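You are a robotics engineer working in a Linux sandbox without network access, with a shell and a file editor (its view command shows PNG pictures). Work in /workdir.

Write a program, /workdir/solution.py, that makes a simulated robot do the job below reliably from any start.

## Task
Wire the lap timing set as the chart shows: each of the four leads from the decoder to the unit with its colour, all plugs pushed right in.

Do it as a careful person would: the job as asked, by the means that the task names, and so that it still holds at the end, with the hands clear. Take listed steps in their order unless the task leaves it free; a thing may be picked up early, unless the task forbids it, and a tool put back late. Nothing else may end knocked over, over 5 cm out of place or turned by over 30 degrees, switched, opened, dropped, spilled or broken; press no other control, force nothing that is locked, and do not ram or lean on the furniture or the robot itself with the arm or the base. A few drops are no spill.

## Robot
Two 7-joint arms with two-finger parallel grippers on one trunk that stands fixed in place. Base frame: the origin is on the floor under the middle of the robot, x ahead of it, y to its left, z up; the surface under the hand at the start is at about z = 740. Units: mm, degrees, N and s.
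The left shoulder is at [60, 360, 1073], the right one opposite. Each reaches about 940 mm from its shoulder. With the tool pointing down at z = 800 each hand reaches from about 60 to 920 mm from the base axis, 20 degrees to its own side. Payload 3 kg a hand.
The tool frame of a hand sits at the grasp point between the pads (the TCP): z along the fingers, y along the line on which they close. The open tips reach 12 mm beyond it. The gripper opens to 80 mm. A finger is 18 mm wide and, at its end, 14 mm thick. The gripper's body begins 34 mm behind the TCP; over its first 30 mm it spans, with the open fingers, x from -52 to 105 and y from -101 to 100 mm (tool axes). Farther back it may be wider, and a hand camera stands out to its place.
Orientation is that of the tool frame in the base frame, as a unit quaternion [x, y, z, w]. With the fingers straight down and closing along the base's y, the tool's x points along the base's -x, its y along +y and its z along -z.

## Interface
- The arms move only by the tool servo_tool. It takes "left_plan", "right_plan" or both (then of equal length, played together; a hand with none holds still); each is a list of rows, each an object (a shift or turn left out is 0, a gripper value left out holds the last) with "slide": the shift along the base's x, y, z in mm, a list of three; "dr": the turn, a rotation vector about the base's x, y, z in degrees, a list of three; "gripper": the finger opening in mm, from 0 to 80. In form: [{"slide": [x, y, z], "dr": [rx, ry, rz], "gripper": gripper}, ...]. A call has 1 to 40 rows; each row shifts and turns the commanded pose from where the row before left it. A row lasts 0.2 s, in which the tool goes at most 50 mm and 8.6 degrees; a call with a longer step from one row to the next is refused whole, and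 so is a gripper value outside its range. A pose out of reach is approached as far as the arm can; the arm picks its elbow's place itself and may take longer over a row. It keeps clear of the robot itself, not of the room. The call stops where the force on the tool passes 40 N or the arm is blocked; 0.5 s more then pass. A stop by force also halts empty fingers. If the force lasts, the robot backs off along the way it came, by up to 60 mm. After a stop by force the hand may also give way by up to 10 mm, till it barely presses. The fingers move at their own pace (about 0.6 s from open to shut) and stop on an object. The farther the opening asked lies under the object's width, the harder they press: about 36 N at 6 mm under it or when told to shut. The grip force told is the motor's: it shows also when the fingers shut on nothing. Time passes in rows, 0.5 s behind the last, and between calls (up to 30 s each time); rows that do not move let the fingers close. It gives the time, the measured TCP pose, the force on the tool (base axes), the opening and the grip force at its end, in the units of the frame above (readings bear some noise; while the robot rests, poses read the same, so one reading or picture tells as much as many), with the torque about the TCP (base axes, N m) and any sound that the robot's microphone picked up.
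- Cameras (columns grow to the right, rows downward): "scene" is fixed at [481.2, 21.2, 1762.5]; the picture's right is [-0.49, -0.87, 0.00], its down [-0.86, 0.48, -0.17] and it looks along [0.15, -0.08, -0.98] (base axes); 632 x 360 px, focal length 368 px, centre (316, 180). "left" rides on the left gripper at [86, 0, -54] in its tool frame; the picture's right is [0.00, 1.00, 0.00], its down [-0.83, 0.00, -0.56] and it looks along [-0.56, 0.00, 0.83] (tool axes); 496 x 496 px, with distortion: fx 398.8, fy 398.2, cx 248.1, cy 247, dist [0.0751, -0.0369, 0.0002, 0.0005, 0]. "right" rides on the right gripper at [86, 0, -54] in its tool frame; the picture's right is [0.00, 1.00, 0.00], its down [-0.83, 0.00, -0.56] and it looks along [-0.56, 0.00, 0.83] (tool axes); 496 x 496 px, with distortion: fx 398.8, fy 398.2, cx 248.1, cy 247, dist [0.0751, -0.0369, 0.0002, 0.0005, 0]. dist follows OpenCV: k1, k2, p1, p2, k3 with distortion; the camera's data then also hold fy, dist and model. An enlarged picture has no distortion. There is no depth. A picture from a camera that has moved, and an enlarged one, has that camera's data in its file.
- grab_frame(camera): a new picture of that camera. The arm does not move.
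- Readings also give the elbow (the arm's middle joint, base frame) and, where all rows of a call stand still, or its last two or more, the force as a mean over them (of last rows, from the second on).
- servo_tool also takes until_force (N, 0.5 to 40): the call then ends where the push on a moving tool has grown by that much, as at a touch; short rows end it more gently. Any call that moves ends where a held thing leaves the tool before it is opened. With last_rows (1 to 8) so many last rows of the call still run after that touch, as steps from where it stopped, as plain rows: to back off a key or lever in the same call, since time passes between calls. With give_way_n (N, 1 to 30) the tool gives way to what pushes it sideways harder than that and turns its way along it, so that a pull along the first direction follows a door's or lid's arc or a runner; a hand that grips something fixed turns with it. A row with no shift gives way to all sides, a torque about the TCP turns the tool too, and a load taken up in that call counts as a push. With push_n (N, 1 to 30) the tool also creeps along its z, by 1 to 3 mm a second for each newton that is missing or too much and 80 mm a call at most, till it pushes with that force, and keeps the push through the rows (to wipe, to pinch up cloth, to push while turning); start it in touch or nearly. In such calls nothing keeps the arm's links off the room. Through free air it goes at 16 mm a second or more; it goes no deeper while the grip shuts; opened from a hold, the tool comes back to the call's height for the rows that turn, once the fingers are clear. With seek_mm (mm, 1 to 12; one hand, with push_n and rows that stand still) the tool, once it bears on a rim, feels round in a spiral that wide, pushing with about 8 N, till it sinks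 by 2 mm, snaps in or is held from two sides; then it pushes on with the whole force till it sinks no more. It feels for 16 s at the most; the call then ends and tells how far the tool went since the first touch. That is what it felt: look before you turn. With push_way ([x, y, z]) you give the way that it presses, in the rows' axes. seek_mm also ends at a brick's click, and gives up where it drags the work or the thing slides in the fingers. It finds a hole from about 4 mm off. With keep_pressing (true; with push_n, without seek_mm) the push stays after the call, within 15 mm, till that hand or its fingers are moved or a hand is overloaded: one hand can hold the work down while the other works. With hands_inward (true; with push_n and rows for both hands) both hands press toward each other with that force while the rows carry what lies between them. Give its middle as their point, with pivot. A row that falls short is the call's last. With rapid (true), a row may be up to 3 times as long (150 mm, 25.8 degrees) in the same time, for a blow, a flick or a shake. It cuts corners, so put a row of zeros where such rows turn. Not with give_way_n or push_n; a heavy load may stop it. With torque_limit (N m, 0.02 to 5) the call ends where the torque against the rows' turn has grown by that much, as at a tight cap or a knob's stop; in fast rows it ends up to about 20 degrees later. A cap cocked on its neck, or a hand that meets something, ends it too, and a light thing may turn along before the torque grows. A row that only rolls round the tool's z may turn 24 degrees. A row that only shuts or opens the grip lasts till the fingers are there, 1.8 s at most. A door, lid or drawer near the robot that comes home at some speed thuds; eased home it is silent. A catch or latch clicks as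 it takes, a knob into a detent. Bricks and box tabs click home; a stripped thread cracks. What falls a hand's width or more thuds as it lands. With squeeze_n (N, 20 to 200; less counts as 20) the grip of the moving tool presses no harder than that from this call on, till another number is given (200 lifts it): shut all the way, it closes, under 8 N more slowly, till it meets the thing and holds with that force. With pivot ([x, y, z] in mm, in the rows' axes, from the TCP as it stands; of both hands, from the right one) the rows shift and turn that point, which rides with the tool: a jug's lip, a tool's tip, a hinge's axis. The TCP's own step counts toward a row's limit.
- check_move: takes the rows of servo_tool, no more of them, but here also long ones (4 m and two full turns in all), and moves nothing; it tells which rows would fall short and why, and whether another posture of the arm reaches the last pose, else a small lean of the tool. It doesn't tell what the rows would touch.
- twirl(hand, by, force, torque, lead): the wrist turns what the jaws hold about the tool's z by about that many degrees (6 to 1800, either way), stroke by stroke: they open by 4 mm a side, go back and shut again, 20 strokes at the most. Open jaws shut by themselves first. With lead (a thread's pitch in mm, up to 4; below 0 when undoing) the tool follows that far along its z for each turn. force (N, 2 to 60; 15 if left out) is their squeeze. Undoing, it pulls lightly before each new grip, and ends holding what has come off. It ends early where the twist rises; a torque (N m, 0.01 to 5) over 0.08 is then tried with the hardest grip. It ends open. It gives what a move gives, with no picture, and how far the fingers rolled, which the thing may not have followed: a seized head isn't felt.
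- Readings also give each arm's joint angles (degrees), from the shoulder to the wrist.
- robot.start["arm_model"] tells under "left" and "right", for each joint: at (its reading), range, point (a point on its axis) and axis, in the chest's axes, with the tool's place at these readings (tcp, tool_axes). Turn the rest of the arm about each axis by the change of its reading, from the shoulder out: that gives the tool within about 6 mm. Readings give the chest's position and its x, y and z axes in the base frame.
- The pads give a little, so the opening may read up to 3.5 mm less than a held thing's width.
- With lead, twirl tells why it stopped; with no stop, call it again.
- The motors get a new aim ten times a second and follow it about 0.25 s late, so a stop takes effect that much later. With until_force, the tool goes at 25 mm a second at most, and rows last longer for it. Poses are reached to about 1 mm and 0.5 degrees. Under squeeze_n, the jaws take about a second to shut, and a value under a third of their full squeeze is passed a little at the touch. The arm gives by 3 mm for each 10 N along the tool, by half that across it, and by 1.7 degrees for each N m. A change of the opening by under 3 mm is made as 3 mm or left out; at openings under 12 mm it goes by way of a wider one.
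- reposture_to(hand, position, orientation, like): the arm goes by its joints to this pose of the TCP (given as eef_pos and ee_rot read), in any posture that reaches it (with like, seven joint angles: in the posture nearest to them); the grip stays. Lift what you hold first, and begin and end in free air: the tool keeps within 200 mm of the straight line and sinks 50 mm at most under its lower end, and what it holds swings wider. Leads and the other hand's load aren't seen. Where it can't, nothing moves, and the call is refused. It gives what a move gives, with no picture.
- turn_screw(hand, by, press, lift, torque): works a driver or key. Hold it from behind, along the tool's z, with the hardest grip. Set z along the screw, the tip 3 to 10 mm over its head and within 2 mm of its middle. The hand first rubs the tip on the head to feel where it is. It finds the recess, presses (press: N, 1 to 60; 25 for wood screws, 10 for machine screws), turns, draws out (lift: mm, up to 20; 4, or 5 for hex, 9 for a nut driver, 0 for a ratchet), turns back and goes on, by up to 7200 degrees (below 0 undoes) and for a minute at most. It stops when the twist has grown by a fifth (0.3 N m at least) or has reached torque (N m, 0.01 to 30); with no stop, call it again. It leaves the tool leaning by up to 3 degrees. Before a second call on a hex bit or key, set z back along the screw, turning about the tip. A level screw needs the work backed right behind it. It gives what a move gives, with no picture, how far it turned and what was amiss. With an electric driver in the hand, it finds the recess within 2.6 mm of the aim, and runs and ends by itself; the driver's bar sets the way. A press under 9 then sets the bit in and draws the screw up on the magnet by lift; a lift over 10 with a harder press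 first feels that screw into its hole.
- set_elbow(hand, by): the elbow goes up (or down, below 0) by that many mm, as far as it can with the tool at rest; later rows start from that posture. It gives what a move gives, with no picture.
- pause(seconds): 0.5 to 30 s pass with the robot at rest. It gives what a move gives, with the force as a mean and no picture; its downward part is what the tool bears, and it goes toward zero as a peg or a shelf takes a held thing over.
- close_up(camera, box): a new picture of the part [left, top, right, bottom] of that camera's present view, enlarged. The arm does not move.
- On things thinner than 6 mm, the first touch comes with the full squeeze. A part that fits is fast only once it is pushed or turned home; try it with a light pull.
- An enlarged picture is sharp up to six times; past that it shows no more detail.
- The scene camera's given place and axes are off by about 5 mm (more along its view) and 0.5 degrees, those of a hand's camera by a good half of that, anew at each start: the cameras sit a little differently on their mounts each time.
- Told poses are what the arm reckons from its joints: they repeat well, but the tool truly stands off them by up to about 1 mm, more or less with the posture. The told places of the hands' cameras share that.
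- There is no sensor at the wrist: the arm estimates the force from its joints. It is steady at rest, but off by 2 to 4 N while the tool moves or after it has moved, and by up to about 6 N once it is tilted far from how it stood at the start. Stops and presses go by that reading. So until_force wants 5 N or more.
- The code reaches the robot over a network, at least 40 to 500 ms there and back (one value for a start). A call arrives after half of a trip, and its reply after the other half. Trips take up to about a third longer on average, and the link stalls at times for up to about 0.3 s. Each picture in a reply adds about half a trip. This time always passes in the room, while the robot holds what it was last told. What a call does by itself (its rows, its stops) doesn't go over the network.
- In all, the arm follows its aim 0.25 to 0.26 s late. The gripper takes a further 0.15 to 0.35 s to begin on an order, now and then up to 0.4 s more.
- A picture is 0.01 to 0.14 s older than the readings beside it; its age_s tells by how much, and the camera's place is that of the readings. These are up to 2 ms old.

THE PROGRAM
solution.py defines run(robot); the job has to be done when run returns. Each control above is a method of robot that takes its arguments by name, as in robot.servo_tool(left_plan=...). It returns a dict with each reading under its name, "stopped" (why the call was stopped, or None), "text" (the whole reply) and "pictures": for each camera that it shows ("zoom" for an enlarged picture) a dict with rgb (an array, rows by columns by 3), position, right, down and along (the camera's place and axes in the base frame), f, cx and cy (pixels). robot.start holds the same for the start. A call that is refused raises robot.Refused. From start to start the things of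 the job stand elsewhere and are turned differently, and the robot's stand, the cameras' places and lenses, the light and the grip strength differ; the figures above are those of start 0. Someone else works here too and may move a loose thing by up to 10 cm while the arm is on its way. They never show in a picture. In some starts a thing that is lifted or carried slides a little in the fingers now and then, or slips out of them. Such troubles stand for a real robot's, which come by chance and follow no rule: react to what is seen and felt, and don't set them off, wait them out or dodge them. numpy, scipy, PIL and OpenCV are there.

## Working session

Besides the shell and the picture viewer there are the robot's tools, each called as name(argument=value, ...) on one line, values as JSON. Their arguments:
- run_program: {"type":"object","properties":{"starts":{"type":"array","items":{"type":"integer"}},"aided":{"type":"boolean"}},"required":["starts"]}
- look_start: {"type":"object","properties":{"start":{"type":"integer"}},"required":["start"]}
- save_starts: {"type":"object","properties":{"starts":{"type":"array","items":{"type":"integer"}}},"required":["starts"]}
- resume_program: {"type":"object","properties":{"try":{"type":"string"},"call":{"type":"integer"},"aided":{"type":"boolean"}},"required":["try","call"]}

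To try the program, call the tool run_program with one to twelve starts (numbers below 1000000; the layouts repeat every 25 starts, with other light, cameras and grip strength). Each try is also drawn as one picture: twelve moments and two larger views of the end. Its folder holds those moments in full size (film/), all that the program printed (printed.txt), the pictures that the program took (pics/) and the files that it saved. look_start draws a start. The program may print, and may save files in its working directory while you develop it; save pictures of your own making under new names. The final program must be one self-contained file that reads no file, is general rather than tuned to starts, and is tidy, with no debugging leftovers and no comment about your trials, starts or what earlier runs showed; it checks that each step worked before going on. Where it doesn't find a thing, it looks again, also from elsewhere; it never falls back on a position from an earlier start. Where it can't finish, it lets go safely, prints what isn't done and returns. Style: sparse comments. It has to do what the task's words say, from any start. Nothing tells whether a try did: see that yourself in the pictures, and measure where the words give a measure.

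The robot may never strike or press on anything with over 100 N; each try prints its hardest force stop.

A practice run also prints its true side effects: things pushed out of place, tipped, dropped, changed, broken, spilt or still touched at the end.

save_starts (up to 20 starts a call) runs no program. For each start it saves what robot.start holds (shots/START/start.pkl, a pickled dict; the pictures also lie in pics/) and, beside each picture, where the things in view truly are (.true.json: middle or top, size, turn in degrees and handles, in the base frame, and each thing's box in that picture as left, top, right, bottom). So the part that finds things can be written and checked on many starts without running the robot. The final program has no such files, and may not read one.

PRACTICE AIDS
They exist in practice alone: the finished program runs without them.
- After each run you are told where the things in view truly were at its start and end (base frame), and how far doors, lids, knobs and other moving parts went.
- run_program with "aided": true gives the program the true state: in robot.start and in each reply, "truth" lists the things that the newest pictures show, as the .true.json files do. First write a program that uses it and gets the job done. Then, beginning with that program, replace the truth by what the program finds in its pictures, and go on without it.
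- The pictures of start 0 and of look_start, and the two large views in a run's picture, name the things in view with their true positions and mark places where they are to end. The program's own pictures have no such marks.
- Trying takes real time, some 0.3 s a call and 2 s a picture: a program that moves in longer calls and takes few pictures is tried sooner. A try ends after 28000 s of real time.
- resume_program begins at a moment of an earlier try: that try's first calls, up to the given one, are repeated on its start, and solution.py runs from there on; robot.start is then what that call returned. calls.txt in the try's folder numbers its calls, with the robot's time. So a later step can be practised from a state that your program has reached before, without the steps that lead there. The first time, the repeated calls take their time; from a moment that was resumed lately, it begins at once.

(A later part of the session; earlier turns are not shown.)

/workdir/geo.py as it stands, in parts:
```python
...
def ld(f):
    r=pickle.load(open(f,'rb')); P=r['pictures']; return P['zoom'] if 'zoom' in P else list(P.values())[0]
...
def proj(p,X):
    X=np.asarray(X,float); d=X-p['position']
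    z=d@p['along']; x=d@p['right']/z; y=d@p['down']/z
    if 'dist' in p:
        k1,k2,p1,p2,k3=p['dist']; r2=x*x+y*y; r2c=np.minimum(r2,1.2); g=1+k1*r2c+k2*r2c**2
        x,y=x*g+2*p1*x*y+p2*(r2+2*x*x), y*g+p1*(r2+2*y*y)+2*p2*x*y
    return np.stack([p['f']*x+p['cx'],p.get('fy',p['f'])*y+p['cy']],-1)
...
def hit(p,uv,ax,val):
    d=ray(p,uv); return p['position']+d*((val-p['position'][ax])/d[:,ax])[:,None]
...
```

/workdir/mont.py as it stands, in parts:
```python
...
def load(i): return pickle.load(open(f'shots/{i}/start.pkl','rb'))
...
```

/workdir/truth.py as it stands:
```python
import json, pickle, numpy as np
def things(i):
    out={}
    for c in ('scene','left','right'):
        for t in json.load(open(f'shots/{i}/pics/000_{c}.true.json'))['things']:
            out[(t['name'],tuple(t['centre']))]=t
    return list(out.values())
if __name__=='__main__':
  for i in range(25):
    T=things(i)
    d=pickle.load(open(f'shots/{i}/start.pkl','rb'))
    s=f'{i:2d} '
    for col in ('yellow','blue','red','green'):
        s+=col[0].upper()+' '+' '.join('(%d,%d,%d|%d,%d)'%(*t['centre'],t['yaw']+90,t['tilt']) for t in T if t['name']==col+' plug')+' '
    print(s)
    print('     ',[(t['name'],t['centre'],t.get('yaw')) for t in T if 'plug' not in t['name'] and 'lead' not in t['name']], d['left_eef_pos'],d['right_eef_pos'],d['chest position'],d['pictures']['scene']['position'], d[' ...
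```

```bash
cd /workdir; cat > t.py <<'E'
from geo import *
import re,glob
from scipy.spatial.transform import Rotation as Rot
# camera offset in tool frame over one run
for f,pos,yaw in (('runs/006_start9/a3.pkl',[676.1,208.3,755.5],0),('runs/006_start9/a4.pkl',[700.4,57.8,776.3],0),('runs/005_start9/b66.pkl',[682.6,66.1,851.2],0),('runs/005_start9/b206.pkl',[682.8,205.1,849.5],0),('runs/005_start9/b-199.pkl',[634.1,-197.9,850.4],0),('runs/005_start9/b-25.pkl',[706.9,-25.5,850.2],0),('runs/005_start9/a2.pkl',[559.7,-380.1,960.2],0)):
    p=ld(f); M=np.array([p['right'],p['down'],p['along']]); print(f,np.round(M@(pos-p['position']),2))
s=pickle.load(open('shots/9/start.pkl','rb'))
for h in ('left','right'):
    p=s['pictures'][h]; M=np.array([p['right'],p['down'],p['along']]); print(h,np.round(M@(s[h+'_eef_pos']-p['position']),2))
E
python3 t.py
```

```text
runs/006_start9/a3.pkl [ 0.53 40.39 93.38]
runs/006_start9/a4.pkl [ 1.6  41.24 93.95]
runs/005_start9/b66.pkl [ 0.82 40.62 92.5 ]
runs/005_start9/b206.pkl [-6.000e-02  4.053e+01  9.337e+01]
runs/005_start9/b-199.pkl [-0.72 40.98 92.85]
runs/005_start9/b-25.pkl [-1.3  41.24 92.98]
runs/005_start9/a2.pkl [-1.22 40.32 93.37]
left [ 0.7  40.42 93.48]
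right [-0.89 40.5  93.24]
```

```bash
cd /workdir; cat > t.py <<'E'
from geo import *
from scipy.optimize import minimize
from scipy.ndimage import map_coordinates
from scipy.spatial.transform import Rotation as Rot
import truth,time
MOUNT=np.array([[0,1,0],[-0.827,0,-0.5622],[-0.5622,0,0.827]])
PAD=np.array([[8.2,9.2,12.1],[4.7,0,14.8],[1.7,0,15.0],[0.9,0,13.0],[-3.8,0,14.9],[-7.6,0,14.0],[-9.6,0,8.7],[-6.2,0,4.2],[-9.7,0,4.1],[-9.9,0,-2.3],[-9.1,7.9,-2.8],[8.5,7.7,-3.1],[7.9,9.2,-2.5]])
PAD+=np.array(eval(__import__('sys').argv[1]))
def fit(pic,gap):
    g=cv2.GaussianBlur(np.log(pic['rgb'].max(2)+12.0),(0,0),0.8)
    pts=[];
    t=np.linspace(0,1,7)[:-1]+1/12
    A,B=PAD,np.roll(PAD,-1,0)
    segs=[]
    for s in (1,-1):
        for a,b in zip(A,B):
            n=max(1,int(np.linalg.norm((b-a)@MOUNT[:2].T)/0.8))
            for u in (np.arange(n)+.5)/n:
                segs.append([(q+[0,gap/2,0])*[1,s,1] for q in (a+(b-a)*u,a+(b-a)*(u+.01))]+[[s,0,0]])
    segs=np.array(segs); side=segs[:,2,0]
    cam=dict(pic,position=np.zeros(3),right=np.array([1.,0,0]),down=np.array([0,1.,0]),along=np.array([0,0,1.]))
    P=segs[:,0]@MOUNT.T; Q=segs[:,1]@MOUNT.T; m0=np.array([0,40.8,93.2])
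    d=proj(cam,Q+m0)-proj(cam,P+m0); d/=np.linalg.norm(d,axis=1)[:,None]; N=np.c_[d[:,1],-d[:,0]]*-side[:,None]
    def score(x,w):
        c,s=np.cos(x[3]/50),np.sin(x[3]/50)
        uv=proj(cam,(P+m0+x[:3])@np.array([[c,s,0],[-s,c,0],[0,0,1]]))
        f=lambda q: map_coordinates(g,q.T[::-1],order=1,mode='nearest')
        return -np.tanh((f(uv+w*N)-f(uv-w*N))/1.0).mean()
    G=[np.array([a,b,c,0.]) for a in np.arange(-7,7.1,1) for b in np.arange(-8,8.1,1) for c in np.arange(-10,10.1,2.5)]
    x=min(G,key=lambda x:score(x,3))
    for w in (2.5,1.0):
        r=minimize(score,x,args=(w,),method='Nelder-Mead',options=dict(initial_simplex=x+np.vstack([np.zeros(4),np.eye(4)*.5]),xatol=.01,fatol=1e-5)); x=r.x
    return x,-r.fun
X=[]
for i in range(25):
    s=pickle.load(open(f'shots/{i}/start.pkl','rb'))
    for h in ('left','right'):
        t=time.time(); x,sc=fit(s['pictures'][h],s[h+'_finger_gap']); X.append(x); print(i,h[0],np.round(x,2),round(sc,2),end=' | ')
    print()
X=np.array(X); print(X.mean(0),X.std(0), X[:,:3].mean(0)@MOUNT, time.time()-t)
pickle.dump(X,open('padfit.pkl','wb'))
E
python3 t.py "[0,0,-2.5]"
```

```text
0 l [-0.6  -1.28 -3.99 -0.07] 0.5 | 0 r [-0.48  1.54  4.2  -0.11] 0.53 | 
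1 l [-0.32 -0.89  0.33 -0.22] 0.53 | 1 r [-0.63 -0.8  -5.02  0.19] 0.53 | 
2 l [-2.61 -2.65 -1.25 -0.  ] 0.55 | 2 r [ 0.64 -1.19  5.89 -0.08] 0.52 | 
3 l [-0.06  1.5  -4.73  0.03] 0.5 | 3 r [-2.46  0.69  1.06 -0.06] 0.56 | 
4 l [-0.2  -2.24 -2.14  0.16] 0.51 | 4 r [-0.21 -0.38 -2.49 -0.09] 0.58 | 
5 l [ 3.21 -0.63  4.07  0.28] 0.54 | 5 r [ 0.86 -1.78 -2.02 -0.06] 0.53 | 
6 l [ 0.99  1.74  2.06 -0.14] 0.53 | 6 r [-0.63  1.75  1.44 -0.33] 0.57 | 
7 l [-1.42 -3.45 -1.25 -0.01] 0.57 | 7 r [-0.31 -1.12 -0.83 -0.24] 0.56 | 
8 l [ 0.67  1.68 -1.47  0.12] 0.52 | 8 r [-5.33 -1.03 -2.82  0.15] 0.42 | 
9 l [-1.49 -0.61 -1.99  0.15] 0.56 | 9 r [-0.69 -1.32  2.19  0.14] 0.51 | 
10 l [-1.9  -0.32  0.3  -0.02] 0.58 | 10 r [ 1.39 -0.24 -4.88 -0.  ] 0.5 | 
11 l [-1.65  1.52 -2.58  0.13] 0.45 | 11 r [-0.43 -1.7  -1.8  -0.06] 0.59 | 
12 l [ 1.08 -0.89 -1.42  0.32] 0.51 | 12 r [ 0.6  -1.63  5.17 -0.07] 0.5 | 
13 l [ 2.61 -3.42 -3.21  0.01] 0.51 | 13 r [ 1.3   0.04 -0.83 -0.2 ] 0.56 | 
14 l [-1.06 -4.21  5.62 -0.26] 0.55 | 14 r [ 2.45 -1.89  3.16  0.02] 0.51 | 
15 l [-4.86  0.06 -1.66 -0.18] 0.47 | 15 r [ 0.19 -2.88 -3.36 -0.  ] 0.48 | 
16 l [-0.45  2.1  -0.59 -0.73] 0.35 | 16 r [ 0.68 -0.88 -3.25 -0.05] 0.53 | 
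17 l [ 0.65  0.52 -2.11  0.15] 0.53 | 17 r [-1.46 -0.52 -1.41  0.02] 0.53 | 
18 l [ 2.15  0.3  -1.6   0.25] 0.54 | 18 r [ 0.35  1.59 -0.55  0.23] 0.49 | 
19 l [ 0.21 -2.59  1.37  0.11] 0.51 | 19 r [-2.12 -2.57 -5.28  0.12] 0.52 | 
20 l [ 1.2  -0.13  0.1  -0.22] 0.53 | 20 r [-2.   -1.59 -6.27  0.03] 0.5 | 
21 l [ 4.56 -3.52  1.08 -0.05] 0.5 | 21 r [-0.23 -0.34  0.26 -0.04] 0.5 | 
22 l [ 1.82 -0.71 -0.81  0.06] 0.44 | 22 r [ 1.82  2.56  0.92 -0.02] 0.53 | 
23 l [-3.58 -2.05 -1.64 -0.2 ] 0.48 | 23 r [ 1.38 -3.96  0.43  0.04] 0.56 | 
24 l [-3.92  0.72 -0.7  -0.11] 0.47 | 24 r [ 1.5   1.61 -1.84  0.01] 0.49 | 
[-0.17602073 -0.70959929 -0.72300639 -0.01872935] [1.9290317  1.68686647 2.7544914  0.1761347 ] [ 0.9933128  -0.17602073 -0.19898957] 0.15667295455932617
```

```bash
cd /workdir; cat > t.py <<'E'
from geo import *
import truth
H=[];S=[];V=[]
acc={}
for i in range(25):
    s=pickle.load(open(f'shots/{i}/start.pkl','rb'))
    for h in ('left','right'):
        p=s['pictures'][h]; im=p['rgb'].astype(np.float32)
        g=np.median(im[:200].reshape(-1,3),0); w=im*(g.mean()/g)
        hsv=cv2.cvtColor(w/255,cv2.COLOR_RGB2HSV)
        acc.setdefault('table',[]).append([*(g/g.mean()),g.mean()])
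        acc.setdefault('tsat',[]).append([np.percentile(hsv[:200,:,1],90),0,0])
        for t in truth.things(i):
            if 'plug' in t['name']:
                a=np.radians(t['yaw']+90); uv=proj(p,np.array(t['centre'])+[-5*np.cos(a),-5*np.sin(a),5]).astype(int)
                if 5<uv[0]<490 and 5<uv[1]<340:
                    q=hsv[uv[1]-5:uv[1]+6,uv[0]-5:uv[0]+6].reshape(-1,3); q=q[np.argsort(-q[:,1])[:40]]
                    q[:,0]=(q[:,0]+40)%360-40
                    acc.setdefault(t['name'],[]).append(np.median(q,0))
        m=hsv[...,1]>0.45; H.append(((hsv[...,0]+40)%360-40)[m]); S.append(hsv[...,1][m])
for k,v in acc.items():
    v=np.array(v); print(k,len(v),np.round(np.percentile(v,[0,5,50,95,100],axis=0).T,2).tolist())
h,e=np.histogram(np.concatenate(H),bins=np.arange(-40,321,4)); print([(int(a),int(b)) for a,b in zip(e,h) if b>100])
ims=[]
for i in (2,6,8,11,13,16,17,18,22,24):
    s=pickle.load(open(f'shots/{i}/start.pkl','rb')); ims.append(cv2.resize(s['pictures']['left' if i%2==0 else 'right']['rgb'],(380,380),interpolation=cv2.INTER_AREA))
cv2.imwrite('v/a.png',np.vstack([np.hstack(ims[:5]),np.hstack(ims[5:])])[...,::-1])
# table outline from overhead scene
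p=pickle.load(open('shots/4/start.pkl','rb'))['pictures']['scene']
print(hit(p,[(683-632,522-360),(870-632,665-360),(1210-632,500-360),(1020-632,370-360),(1200-632,470-360)],2,740))
E
python3 t.py
```

```text
table 50 [[0.93, 0.97, 1.04, 1.08, 1.08], [1.0, 1.01, 1.02, 1.03, 1.04], [0.9, 0.9, 0.94, 1.02, 1.06], [118.33, 132.6, 159.33, 185.18, 192.0]]
tsat 50 [[0.01, 0.02, 0.03, 0.04, 0.04], [0.0, 0.0, 0.0, 0.0, 0.0], [0.0, 0.0, 0.0, 0.0, 0.0]]
red plug 53 [[1.65, 1.92, 2.93, 3.48, 3.79], [0.56, 0.61, 0.72, 0.79, 0.83], [0.45, 0.61, 0.75, 0.91, 0.95]]
yellow plug 49 [[41.71, 43.02, 46.15, 58.5, 60.85], [0.11, 0.37, 0.66, 0.85, 0.9], [0.7, 0.73, 0.88, 0.98, 1.0]]
blue plug 51 [[218.79, 220.08, 221.16, 222.41, 222.97], [0.54, 0.58, 0.65, 0.7, 0.7], [0.51, 0.61, 0.75, 0.9, 1.0]]
green plug 48 [[130.29, 132.36, 133.72, 135.08, 135.96], [0.29, 0.32, 0.54, 0.63, 0.65], [0.43, 0.44, 0.58, 0.74, 0.79]]
[(-8, 245), (-4, 873), (0, 68249), (4, 10097), (8, 488), (12, 6653), (16, 89292), (20, 84973), (24, 12246), (28, 1326), (32, 1685), (36, 1422), (40, 10732), (44, 48061), (48, 4200), (52, 707), (56, 221), (124, 345), (128, 7206), (132, 36985), (136, 2816), (216, 3840), (220, 53628), (224, 1837)]
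[[1033.72878255  791.31137459  740.        ]
 [ 340.86555432  426.16599542  740.        ]
 [ 323.8956347  -821.24336493  740.        ]
 [1014.41129912 -462.28159048  740.        ]
 [ 427.80655896 -843.70920356  740.        ]]
```

View /workdir/v/a.png

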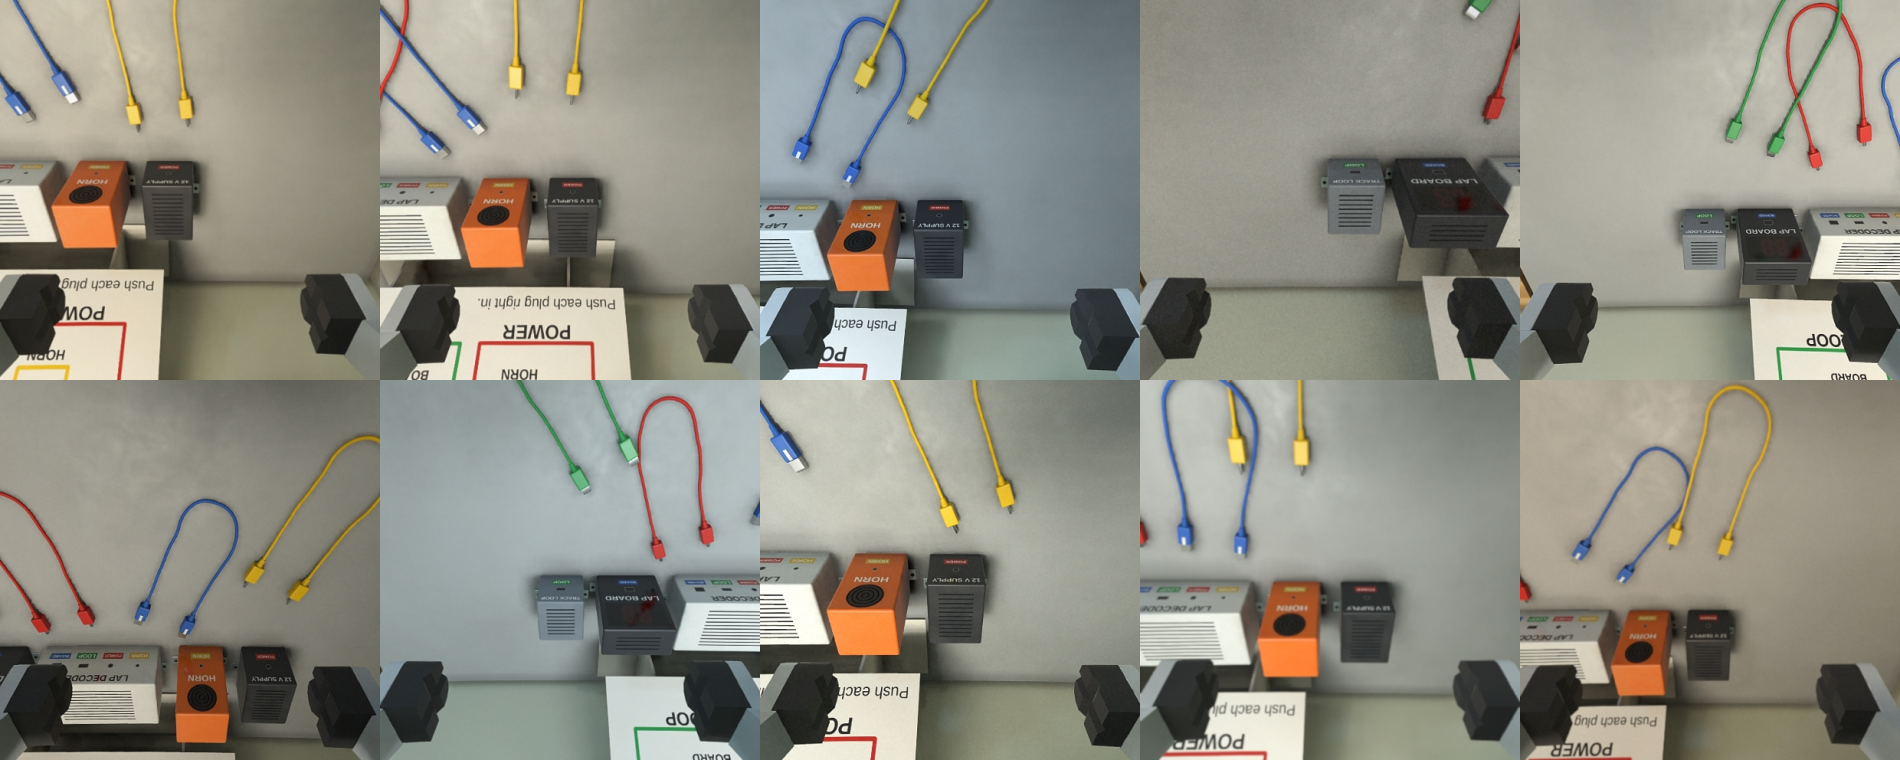

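```bash
mkdir -p /workdir/src; cd /workdir; cat > src/a_head.py <<'E'
"""Wires the lap timing set: each lead goes from the decoder to the unit with its colour."""
import itertools
from dataclasses import dataclass

import cv2
import numpy as np
from scipy.ndimage import map_coordinates
from scipy.optimize import least_squares, minimize
from scipy.spatial import cKDTree
from scipy.spatial.transform import Rotation as Rot

UP = np.array([0.0, 0.0, 1.0])
TABLE = 740.0

# The kit, in mm. A plug's frame: origin in the middle of its body, x toward the tip, z up.
HUES = {'red': (-20, 10), 'yellow': (32, 70), 'green': (105, 165), 'blue': (200, 240)}
BODY = np.array([13.0, 8.0, 6.5])
BOOT = 10.0
TIP = {'red': 10.0, 'yellow': 14.0, 'green': 9.0, 'blue': 13.0}
HOLE = {'red': (3.3, 3.3), 'yellow': (2.2, 2.2), 'green': (6.8, 2.8), 'blue': (6.7, 4.6)}
ROUND = ('red', 'yellow')
LABEL_Z, SOCKET_Z = 21.0, 40.0

# The hand: camera axes in the tool frame, the TCP in camera axes, and the outline of a pad.
MOUNT = np.array([[0, 1, 0], [-0.827, 0, -0.5622], [-0.5622, 0, 0.827]])
TCP_IN_CAMERA = np.array([0.0, 40.8, 93.2])
PAD = np.array([[9.0, 9.2, 9.4], [5.5, 0, 12.1], [2.5, 0, 12.3], [1.7, 0, 10.3], [-3.0, 0, 12.2],
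                [-6.8, 0, 11.3], [-8.8, 0, 6.0], [-5.4, 0, 1.5], [-8.9, 0, 1.4], [-9.1, 0, -5.0],
                [-8.3, 7.9, -5.5], [9.3, 7.7, -5.8], [8.7, 9.2, -5.2]])


def wrap(angle):
    return (angle + 180.0) % 360.0 - 180.0


def heading(yaw):
    return np.array([np.cos(np.radians(yaw)), np.sin(np.radians(yaw)), 0.0])


def turned(yaw, pitch=0.0, roll=0.0):
    """A frame turned by yaw, its x raised by pitch, rolled about that x."""
    return Rot.from_euler('ZYX', [yaw, -pitch, roll], degrees=True)


def hand_pose(yaw, tilt):
    """Fingers down and leaning toward the heading by tilt, the camera behind them."""
    return turned(yaw, tilt) * Rot.from_quat([0, 1, 0, 0])


E
cat > src/b_see.py <<'E'
# ---------------------------------------------------------------- seeing

class View:
    """A picture with its camera, and how strongly each pixel shows each lead's colour."""

    def __init__(self, picture, position, axes, gains):
        self.position, self.axes = np.asarray(position, float), np.asarray(axes, float)
        self.focal = np.array([picture['f'], picture.get('fy', picture['f'])], float)
        self.centre = np.array([picture['cx'], picture['cy']], float)
        self.dist = np.asarray(picture.get('dist', np.zeros(5)), float)
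        self.rgb = picture['rgb'].astype(np.float32) * np.float32(gains)
        self.size = np.array(self.rgb.shape[1::-1])
        hsv = cv2.cvtColor(cv2.GaussianBlur(self.rgb, (0, 0), 0.6) / 255, cv2.COLOR_RGB2HSV)
        hue = (hsv[..., 0] + 60) % 360 - 60
        vivid = hsv[..., 1] * hsv[..., 2] / (hsv[..., 2] + 0.04)
        self.colour = {c: np.where((hue > lo) & (hue < hi), vivid, 0).astype(np.float32)
                       for c, (lo, hi) in HUES.items()}

    def project(self, points):
        q = (np.asarray(points, float) - self.position) @ self.axes.T
        n = q[..., :2] / np.maximum(q[..., 2:], 1.0)
        r2 = np.minimum((n ** 2).sum(-1, keepdims=True), 1.0)
        return n * (1 + self.dist[0] * r2 + self.dist[1] * r2 ** 2) * self.focal + self.centre

    def rays(self, pixels):
        seen = (np.asarray(pixels, float) - self.centre) / self.focal
        n = seen
        for _ in range(4):
            r2 = (n ** 2).sum(-1, keepdims=True)
            n = seen / (1 + self.dist[0] * r2 + self.dist[1] * r2 ** 2)
        return n @ self.axes[:2] + self.axes[2]

    def meet(self, pixels, point, normal=UP):
        """Where the pixels' rays meet a plane."""
        rays = self.rays(pixels)
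        return self.position + rays * (((point - self.position) @ normal) / (rays @ normal))[..., None]

    def shows(self, points, margin=3):
        uv = self.project(points)
        return ((uv > margin) & (uv < self.size - margin)).all(-1)

    def sample(self, image, points):
        uv = self.project(points).astype(np.float32)
        return cv2.remap(image, uv[..., 0], uv[..., 1], cv2.INTER_LINEAR)


def white_gains(picture):
    """Channel gains that make the bench, which fills most of the picture, neutral."""
    grey = np.median(picture['rgb'][:picture['rgb'].shape[0] // 2].reshape(-1, 3), axis=0)
    return grey.mean() / grey


def fit_mount(pictures, gap):
    """Finds the TCP in camera axes and the camera's roll from the outlines of the open pads."""
    bright = np.max([p['rgb'].max(2) for p in pictures], axis=0)
    bright = cv2.GaussianBlur(np.log(bright + 12.0), (0, 0), 0.8)
    view = View(pictures[0], np.zeros(3), np.eye(3), np.ones(3))
    points, ahead, sides = [], [], []
    for side in (1, -1):
        outline = ((PAD + [0, gap / 2, 0]) * [1, side, 1]) @ MOUNT.T
        for a, b in zip(outline, np.roll(outline, -1, 0)):
            count = max(1, int(np.linalg.norm((b - a)[:2]) / 0.8))
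            for share in (np.arange(count) + 0.5) / count:
                points.append(a + (b - a) * share)
                ahead.append(a + (b - a) * (share + 0.01))
                sides.append(side)
    points = np.array(points)
    along = view.project(np.array(ahead) + TCP_IN_CAMERA) - view.project(points + TCP_IN_CAMERA)
    outward = np.c_[-along[:, 1], along[:, 0]] * (sides / np.linalg.norm(along, axis=1))[:, None]

    def cost(x, width):
        c, s = np.cos(x[3] / 50), np.sin(x[3] / 50)
        uv = view.project((points + TCP_IN_CAMERA + x[:3]) @ np.array([[c, s, 0], [-s, c, 0], [0, 0, 1]]))
        outer, inner = (map_coordinates(bright, (uv + k * width * outward).T[::-1], order=1, mode='nearest')
                        for k in (1, -1))
        return -np.tanh(outer - inner).mean()

    grid = itertools.product(np.arange(-8, 8.1), np.arange(-8, 8.1), np.arange(-10, 10.1, 2.5), [0])
    x = min(map(np.array, grid), key=lambda g: cost(g, 3))
    for width in (2.5, 1.0):
        simplex = x + np.vstack([np.zeros(4), 0.5 * np.eye(4)])
        x = minimize(cost, x, args=(width,), method='Nelder-Mead',
                     options={'initial_simplex': simplex, 'xatol': 0.01}).x
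    return TCP_IN_CAMERA + x[:3], Rot.from_rotvec([0, 0, x[3] / 50]).as_matrix(), -cost(x, 1.0)


def find_labels(view):
    """The coloured labels under the sockets, as (colour, middle)."""
    found = []
    for colour, strength in view.colour.items():
        mask = cv2.morphologyEx((strength > 0.28).astype(np.uint8), cv2.MORPH_CLOSE, np.ones((3, 5)))
        for outline in cv2.findContours(mask, cv2.RETR_EXTERNAL, cv2.CHAIN_APPROX_NONE)[0]:
            pixels = outline[:, 0].astype(float)
            if len(pixels) < 24 or pixels.min() < 2 or (pixels > view.size - 3).any():
                continue
            if view.rays(pixels)[:, 2].max() > -0.2:
                continue
            rough = view.meet(pixels.mean(0), UP * (TABLE + LABEL_Z))
            flat = view.meet(pixels, rough, heading(0))
            low, high = flat.min(0), flat.max(0)
            width, height = (high - low)[1:]
            filled = cv2.contourArea(cv2.convexHull(flat[:, 1:].astype(np.float32))) / max(width * height, 1)
            if 27 < width < 38 and 7.5 < height < 16 and filled > 0.72:
                found.append((colour, view.meet(view.project((low + high) / 2), UP * (TABLE + LABEL_Z))))
    return found


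def rounded_box(half, radius):
    bevel = radius * np.array([[0, 1, 1], [1, 0, 1], [1, 1, 0], [0.3, 0.3, 1], [0.3, 1, 0.3], [1, 0.3, 0.3]])
    return np.array([(half - b) * s for b in bevel for s in itertools.product((1, -1), repeat=3)])


def cone(x0, r0, x1, r1):
    ring = np.linspace(0, 2 * np.pi, 8, endpoint=False)
    return np.vstack([np.c_[np.full(8, x), r * np.cos(ring), r * np.sin(ring)] for x, r in ((x0, r0), (x1, r1))])


BODY_SHAPE = rounded_box(BODY, 1.5)
BOOT_SHAPE = cone(-BODY[0], 4.1, -BODY[0] - BOOT, 2.8)
CORD_SHAPE = cone(-BODY[0] - BOOT, 2.0, -BODY[0] - BOOT - 7, 2.0)
MARK_SHAPE = np.array([[x, y, BODY[2]] for x in (3.0, 13.0) for y in (-2.0, 2.0)])


def outside(corners, pixels):
    """How far the pixels lie outside the convex hull of the corners; below 0 inside."""
    hull = corners[cv2.convexHull(corners.astype(np.float32), returnPoints=False)[:, 0]]
    edges = np.roll(hull, -1, 0) - hull
    normals = np.c_[edges[:, 1], -edges[:, 0]] / (np.linalg.norm(edges, axis=1)[:, None] + 1e-9)
    return (pixels @ normals.T - (hull * normals).sum(1)).max(1)


def fit_outline(view, colour, place, x, shapes, blurs, prior=lambda x: [], level=0.2):
    """Fits place(x) = (middle, rotation) so that the shapes cover the colour. Gives x and the misfit."""
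    def distance(x, pixels, parts=shapes):
        middle, rotation = place(x)
        frame = rotation.as_matrix()
        return np.min([outside(view.project(middle + part @ frame.T), pixels) for part in parts], axis=0)

    scale = view.focal[0] / ((place(x)[0] - view.position) @ view.axes[2])
    misfit = 1.0
    for blur in blurs:
        soft = max(blur * scale, 0.45)
        middle, rotation = place(x)
        corners = view.project(middle + rotation.apply(np.vstack(shapes)))
        band = max(4 * soft, 2.5 * scale)
        low = np.maximum(corners.min(0) - band, 0).astype(int)
        high = np.minimum(corners.max(0) + band + 1, view.size).astype(int)
        step = max(1, int(1.5 * soft))
        pixels = np.mgrid[low[0]:high[0]:step, low[1]:high[1]:step].reshape(2, -1).T
        if len(pixels) < 30:
            return x, 1.0
        pixels = pixels[np.abs(distance(x, pixels)) < band]
        hidden = sum(s[pixels[:, 1], pixels[:, 0]] > 0.35 for c, s in view.colour.items() if c != colour) > 0
        skip = hidden & (distance(x, pixels) < 0)
        if colour == 'blue':
            skip |= distance(x, pixels, [MARK_SHAPE]) < 0.7 * scale
        pixels = pixels[~skip]
        if len(pixels) < 30:
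            return x, 1.0
        shown = np.clip((view.colour[colour][pixels[:, 1], pixels[:, 0]] - level) / 0.16 + 0.5, 0, 1)

        def residuals(x):
            cover = 0.5 - 0.5 * np.tanh(distance(x, pixels) / (2 * soft))
            return np.r_[(cover - shown) * 30 / np.sqrt(len(pixels)), prior(x)]

        x = x + least_squares(lambda d: residuals(x + d - 10), np.full(len(x), 10.0), diff_step=0.004,
                              max_nfev=10, xtol=1e-3, ftol=1e-4).x - 10
        misfit = np.abs(residuals(x)[:len(pixels)]).mean() * np.sqrt(len(pixels)) / 30
    return x, misfit


@dataclass
class Plug:
    """A plug that lies on the bench; roll is 0 with its upper face up."""
    colour: str
    middle: np.ndarray
    yaw: float
    roll: float
    misfit: float

    def points(self):
        grid = np.mgrid[-1:1:7j, -1:1:5j, 1:1:1j].reshape(3, -1).T * BODY
        return self.middle + turned(self.yaw).apply(np.vstack([grid, [[BODY[0] + TIP[self.colour], 0, 3]]]))


def fit_lying(view, colour, middle, yaws, rolls=(0.0,)):
    def placer(roll):
        height = TABLE + (BODY[1] if roll % 180 else BODY[2])
        return lambda x: (np.array([x[0], x[1], height]), turned(3 * x[2], 0, roll))

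    shapes = [BODY_SHAPE, BOOT_SHAPE, CORD_SHAPE]
    starts = [np.array([middle[0], middle[1], yaw / 3]) for yaw in yaws]
    x, _ = min((fit_outline(view, colour, placer(0), s, shapes, (1.2, 0.5)) for s in starts), key=lambda f: f[1])
    fits = [(roll, *fit_outline(view, colour, placer(roll), x, shapes, (0.4, 0.2))) for roll in rolls]
    roll, x, misfit = min(fits, key=lambda f: f[2])
    return Plug(colour, placer(roll)(x)[0], wrap(3 * x[2]), roll, misfit)


def bench_grid(low, high, z):
    x, y = np.meshgrid(np.arange(low[0], high[0]), np.arange(low[1], high[1]), indexing='ij')
    return np.dstack([x, y, np.full(x.shape, z)])


def find_plugs(view, colour, grid, allowed, rolls=(0.0,)):
    """The plugs of a colour that lie on the allowed part of a 1 mm grid."""
    mask = ((view.sample(view.colour[colour], grid) > 0.2) & allowed).astype(np.uint8)
    mask = cv2.morphologyEx(mask, cv2.MORPH_CLOSE, cv2.getStructuringElement(cv2.MORPH_ELLIPSE, (6, 6)))
    depth = cv2.distanceTransform(mask, cv2.DIST_L2, 5)
    plugs = []
    for _ in range(4):
        peak = np.unravel_index(depth.argmax(), depth.shape)
        if depth[peak] < 5.5:
            break
        around = np.linalg.norm(grid - grid[peak], axis=2) < 17
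        core = grid[around & (depth > 3.5)][:, :2]
        axis = np.linalg.eigh(np.cov(core.T))[1][:, 1]
        yaw = np.degrees(np.arctan2(axis[1], axis[0]))
        plug = fit_lying(view, colour, core.mean(0), [yaw, yaw + 180], rolls)
        if plug.misfit > 0.12:
            other = fit_lying(view, colour, core.mean(0), yaw + np.array([60, 120, 240, 300]), rolls)
            plug = min(plug, other, key=lambda p: p.misfit)
        depth[around] = 0
        if plug.misfit < 0.25 and all(np.linalg.norm(plug.middle - p.middle) > 12 for p in plugs):
            plugs.append(plug)
            local = (grid - plug.middle) @ turned(plug.yaw).as_matrix()
            depth[(np.abs(local[..., 0] + 5) < 22) & (np.abs(local[..., 1]) < 11)] = 0
    return plugs


E
cat > t_see.py <<'E'
import pickle,time,sys
exec(open('src/a_head.py').read()+open('src/b_see.py').read())
import truth
np.set_printoptions(precision=1,suppress=True,linewidth=200)
E=[];L=[]
for i in range(25):
    s=pickle.load(open(f'shots/{i}/start.pkl','rb')); T=truth.things(i); labs=[]
    for h in ('left','right'):
        p=s['pictures'][h]; m,roll,sc=fit_mount([p],s[h+'_finger_gap'])
        A=np.array([p['right'],p['down'],p['along']]); pos=np.array(s[h+'_eef_pos'])-m@A
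        v=View(p,pos,roll@A,white_gains(p))
        lab=find_labels(v); labs+=[(c[0]+h[0],q) for c,q in lab]
        grid=bench_grid((400,-550),(750,550),750); t=time.time()
        for c in HUES:
            for pl in find_plugs(v,c,grid,v.shows(grid)):
                tt=[q for q in T if q['name']==c+' plug']
                cen=pl.middle+heading(pl.yaw)*(TIP[c]-10)/2
                q=min(tt,key=lambda q:np.linalg.norm(cen-q['centre']))
                e=np.r_[(cen-q['centre'])[:2],wrap(pl.yaw-q['yaw']-90),pl.misfit*100]
                if np.abs(e[:2]).max()>4 or abs(e[2])>5: print('   BAD',i,h,c,pl,e,v.project(pl.middle))
                else: E.append(e)
    print(i,round(time.time()-t,2),' '.join('%s(%.0f,%.0f)'%(n,q[0],q[1]) for n,q in sorted(labs,key=lambda l:-l[1][1])))
E=np.array(E); print(len(E),E.mean(0),E.std(0),E.max(0))
E
python3 t_see.py
```

```text
0 0.76 rl(766,248) yl(766,148) yl(767,52) rl(768,12) br(765,-66) br(765,-171) gr(766,-276)
1 0.97 rl(764,200) yl(764,100) yl(763,6) rr(765,-35) br(765,-115) br(764,-220)
   BAD 2 left yellow Plug(colour='yellow', middle=array([681.9, 173.8, 746.5]), yaw=np.float64(165.33286743685278), roll=0.0, misfit=np.float64(0.1980977902764707)) [ -4.   -0.7 158.3  19.8] [242.1 138.4]
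2 1.0 rl(766,149) br(766,-164) br(765,-269) gr(764,-374)
3 1.2 rl(762,249) yl(763,149) yl(763,55) rr(762,16) br(761,-64) br(762,-169) gr(762,-273)
4 0.58 rl(764,300) yl(764,105) br(765,-119)
5 1.4 rl(763,252) yl(763,152) yl(763,58) rl(763,19) rr(765,15) br(765,-65) br(765,-170)
6 0.81 rl(764,202) yl(764,102) yl(765,7) rl(764,-32) rr(766,-36) br(765,-116) br(766,-221)
7 0.96 rl(762,301) yl(762,201) yr(763,104) rr(764,64) br(763,-17) br(763,-121) gr(763,-226)
8 1.19 rl(765,251) yl(766,151) yl(766,56) rl(766,16) br(766,-63) br(767,-168)
   BAD 9 left yellow Plug(colour='yellow', middle=array([700.3, 274.8, 746.5]), yaw=np.float64(162.87356035721473), roll=0.0, misfit=np.float64(0.23509836084464097)) [ -5.6   2.4 179.9  23.5] [280.8 270.8]
9 0.75 rl(765,252) yl(765,152) yl(766,57) rl(767,17) br(765,-169)
10 1.24 rl(764,298) yl(765,198) yl(764,103) br(764,-121)
   BAD 11 left red Plug(colour='red', middle=array([694.2,   9.8, 746.5]), yaw=np.float64(-1.705790324015652), roll=0.0, misfit=np.float64(0.1828820660368834)) [ 5.2  0.8 -1.7 18.3] [  9.7 331.1]
11 0.45 rl(771,302) yl(771,201) yl(771,106) br(765,-121)
   BAD 12 left red Plug(colour='red', middle=array([677.5, -50.8, 746.5]), yaw=np.float64(4.704002285672004), roll=0.0, misfit=np.float64(0.1751523053804317)) [-1.5  4.2 -0.3 17.5] [ 16.2 252.7]
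12 1.0 rl(763,253) yl(763,153) yl(763,59) rl(762,20) bl(763,-60) br(765,-167)
13 1.06 rl(762,301) yl(762,202) yl(762,108) rl(761,68) rr(766,64) gr(767,25) br(766,-16) br(767,-120) gr(767,-226)
14 0.68 rl(765,249) yl(764,150) yl(764,55) rl(764,15) br(765,-64) br(765,-169)
15 1.36 rl(764,249) yl(765,149) yr(763,54) yl(765,54) rl(764,14) rr(763,14) br(763,-66) br(763,-171) gr(764,-276)
16 1.12 rl(762,349) yl(762,250) yl(763,155) rl(762,115) rr(768,113) bl(763,36) br(768,33) br(768,-72) gr(768,-178)
   BAD 17 left yellow Plug(colour='yellow', middle=array([669.2, 232.4, 746.5]), yaw=np.float64(154.01340737704038), roll=0.0, misfit=np.float64(0.16639466728442245)) [ -2.5   1.2 163.   16.6] [233.4 280.1]
17 1.09 rl(768,251) yl(769,150) yl(769,55) rl(769,15) gl(770,-26) br(766,-65) br(767,-170) gr(767,-275)
18 1.5 rl(764,149) yl(764,49) yr(764,-44) yl(764,-46) rr(764,-84) br(764,-165) br(765,-270)
19 1.04 rl(763,249) yl(763,150) yl(763,56) rr(764,12) br(764,-68) br(764,-172) gr(764,-277)
20 0.98 rl(764,248) yl(764,148) yl(763,54) rl(764,13) br(764,-66) bl(765,-68) br(764,-171) gr(764,-276)
21 1.01 rl(761,251) yl(762,152) yl(762,57) rl(762,17) br(764,-67) br(764,-171)
22 0.58 rl(765,250) yl(765,150) yl(765,55) br(766,-169) gr(767,-274)
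   BAD 23 left yellow Plug(colour='yellow', middle=array([707.4, 252.1, 746.5]), yaw=np.float64(-179.1414009060603), roll=0.0, misfit=np.float64(0.2094561945466447)) [ -7.6  -3.  174.9  20.9] [257.9 224.4]
23 0.8 rl(764,248) yl(764,53) rr(764,17) rl(763,14) br(765,-63) br(765,-168)
   BAD 24 left red Plug(colour='red', middle=array([ 715.6, -139.6,  746.5]), yaw=np.float64(-5.30146034203176), roll=0.0, misfit=np.float64(0.13144740420473414)) [-4.4  0.4 -4.3 13.1] [  3.7 276.1]
   BAD 24 left blue Plug(colour='blue', middle=array([681.6,  23.2, 746.5]), yaw=np.float64(-39.15376505651676), roll=0.0, misfit=np.float64(0.1638218677875452)) [-5.3  0.2 -0.2 16.4] [137.3 252.3]
   BAD 24 left blue Plug(colour='blue', middle=array([639.6, -32.4, 746.5]), yaw=np.float64(-38.46542981688975), roll=0.0, misfit=np.float64(0.18062240266407983)) [-4.2 -0.3 -0.5 18.1] [ 80.1 221.4]
24 0.98 rl(760,149) yl(760,49) yl(760,-45) rl(759,-85) br(765,-166) br(765,-271) gr(765,-375)
189 [-0.5 -0.2  0.1 16.8] [1.4 1.2 1.1 3.8] [ 3.7  3.   3.8 24.9]
```

```bash
cd /workdir; cat > dev.py <<'E'
import pickle,time,sys,json,glob
exec(''.join(open(f).read() for f in sorted(glob.glob('/workdir/src/[a-y]_*.py'))))
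np.set_printoptions(precision=1,suppress=True,linewidth=200)
def start_view(i,h):
    s=pickle.load(open(f'/workdir/shots/{i}/start.pkl','rb'))
    p=s['pictures'][h]; m,roll,sc=fit_mount([p],s[h+'_finger_gap'])
    A=np.array([p['right'],p['down'],p['along']]); pos=np.array(s[h+'_eef_pos'])-m@A
    return View(p,pos,roll@A,white_gains(p))
def raw_view(f,gains=None):
    if f.endswith('.pkl'):
        P=pickle.load(open(f,'rb'))['pictures']; p=P['zoom'] if 'zoom' in P else list(P.values())[0]
    else:
        p=json.load(open(f.replace('.png','.json'))); p['rgb']=cv2.imread(f)[...,::-1].copy()
    return View(p,p['position'],[p['right'],p['down'],p['along']],white_gains(p) if gains is None else gains)
def overlay(v,colour,middle,rot,r=36,S=300,shapes=None,chan=False):
    c=v.project(middle); k=v.focal[0]/((middle-v.position)@v.axes[2]); z=S/(2*r*k)
    M=np.array([[z,0,S/2-z*c[0]],[0,z,S/2-z*c[1]]])
    src=np.clip(v.rgb,0,255).astype(np.uint8) if not chan else cv2.cvtColor((np.clip(v.colour[colour],0,1)*255).astype(np.uint8),cv2.COLOR_GRAY2RGB)
    im=cv2.warpAffine(src,M,(S,S),flags=cv2.INTER_CUBIC)
    for sh in shapes or [BODY_SHAPE,BOOT_SHAPE]:
        q=v.project(middle+rot.apply(sh))*z+M[:,2]
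        cv2.polylines(im,[(cv2.convexHull(q.astype(np.float32))*16).astype(np.int32)],True,(255,0,255),1,cv2.LINE_AA,4)
    return im
def sheet(ims,n,f='/workdir/v/a.png'):
    ims=list(ims)
    while len(ims)%n: ims.append(ims[0]*0)
    cv2.imwrite(f,np.vstack([np.hstack(ims[i:i+n]) for i in range(0,len(ims),n)])[...,::-1])
E
cat > t.py <<'E'
from dev import *
ims=[];ch=[]
for i,h,c in ((2,'left','yellow'),(9,'left','yellow'),(24,'left','blue'),(13,'right','green')):
    v=start_view(i,h); grid=bench_grid((400,-550),(750,550),750)
    pl=find_plugs(v,c,grid,v.shows(grid))[0]; print(pl)
    ims.append(overlay(v,c,pl.middle,turned(pl.yaw))); ch.append(overlay(v,c,pl.middle,turned(pl.yaw),chan=True))
for f,c,m,y in (('c206','yellow',(683,206),-17),('c66','blue',(683,66),-28)):
    v=raw_view(f'runs/005_start9/{f}.pkl'); pl=fit_lying(v,c,m,[y]); print(pl)
    ims.append(overlay(v,c,pl.middle,turned(pl.yaw),r=26)); ch.append(overlay(v,c,pl.middle,turned(pl.yaw),r=26,chan=True))
sheet(ims+ch,6)
E
python3 t.py
```

```text
Plug(colour='yellow', middle=array([692.1, 104.2, 746.5]), yaw=np.float64(6.470440196583098), roll=0.0, misfit=np.float64(0.23578328282990188))
Plug(colour='yellow', middle=array([700.3, 274.8, 746.5]), yaw=np.float64(162.87356035721473), roll=0.0, misfit=np.float64(0.23509836084464097))
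Plug(colour='blue', middle=array([681.6,  23.2, 746.5]), yaw=np.float64(-39.15376505651676), roll=0.0, misfit=np.float64(0.1638218677875452))
Plug(colour='green', middle=array([ 640.5, -117. ,  746.5]), yaw=np.float64(-16.85971948223687), roll=0.0, misfit=np.float64(0.14576250189523318))
Plug(colour='yellow', middle=array([681.1, 204.4, 746.5]), yaw=np.float64(-17.134921920750543), roll=0.0, misfit=np.float64(0.0814764528126267))
Plug(colour='blue', middle=array([680.8,  64.5, 746.5]), yaw=np.float64(-28.125681799942583), roll=0.0, misfit=np.float64(0.06966446313485436))
```

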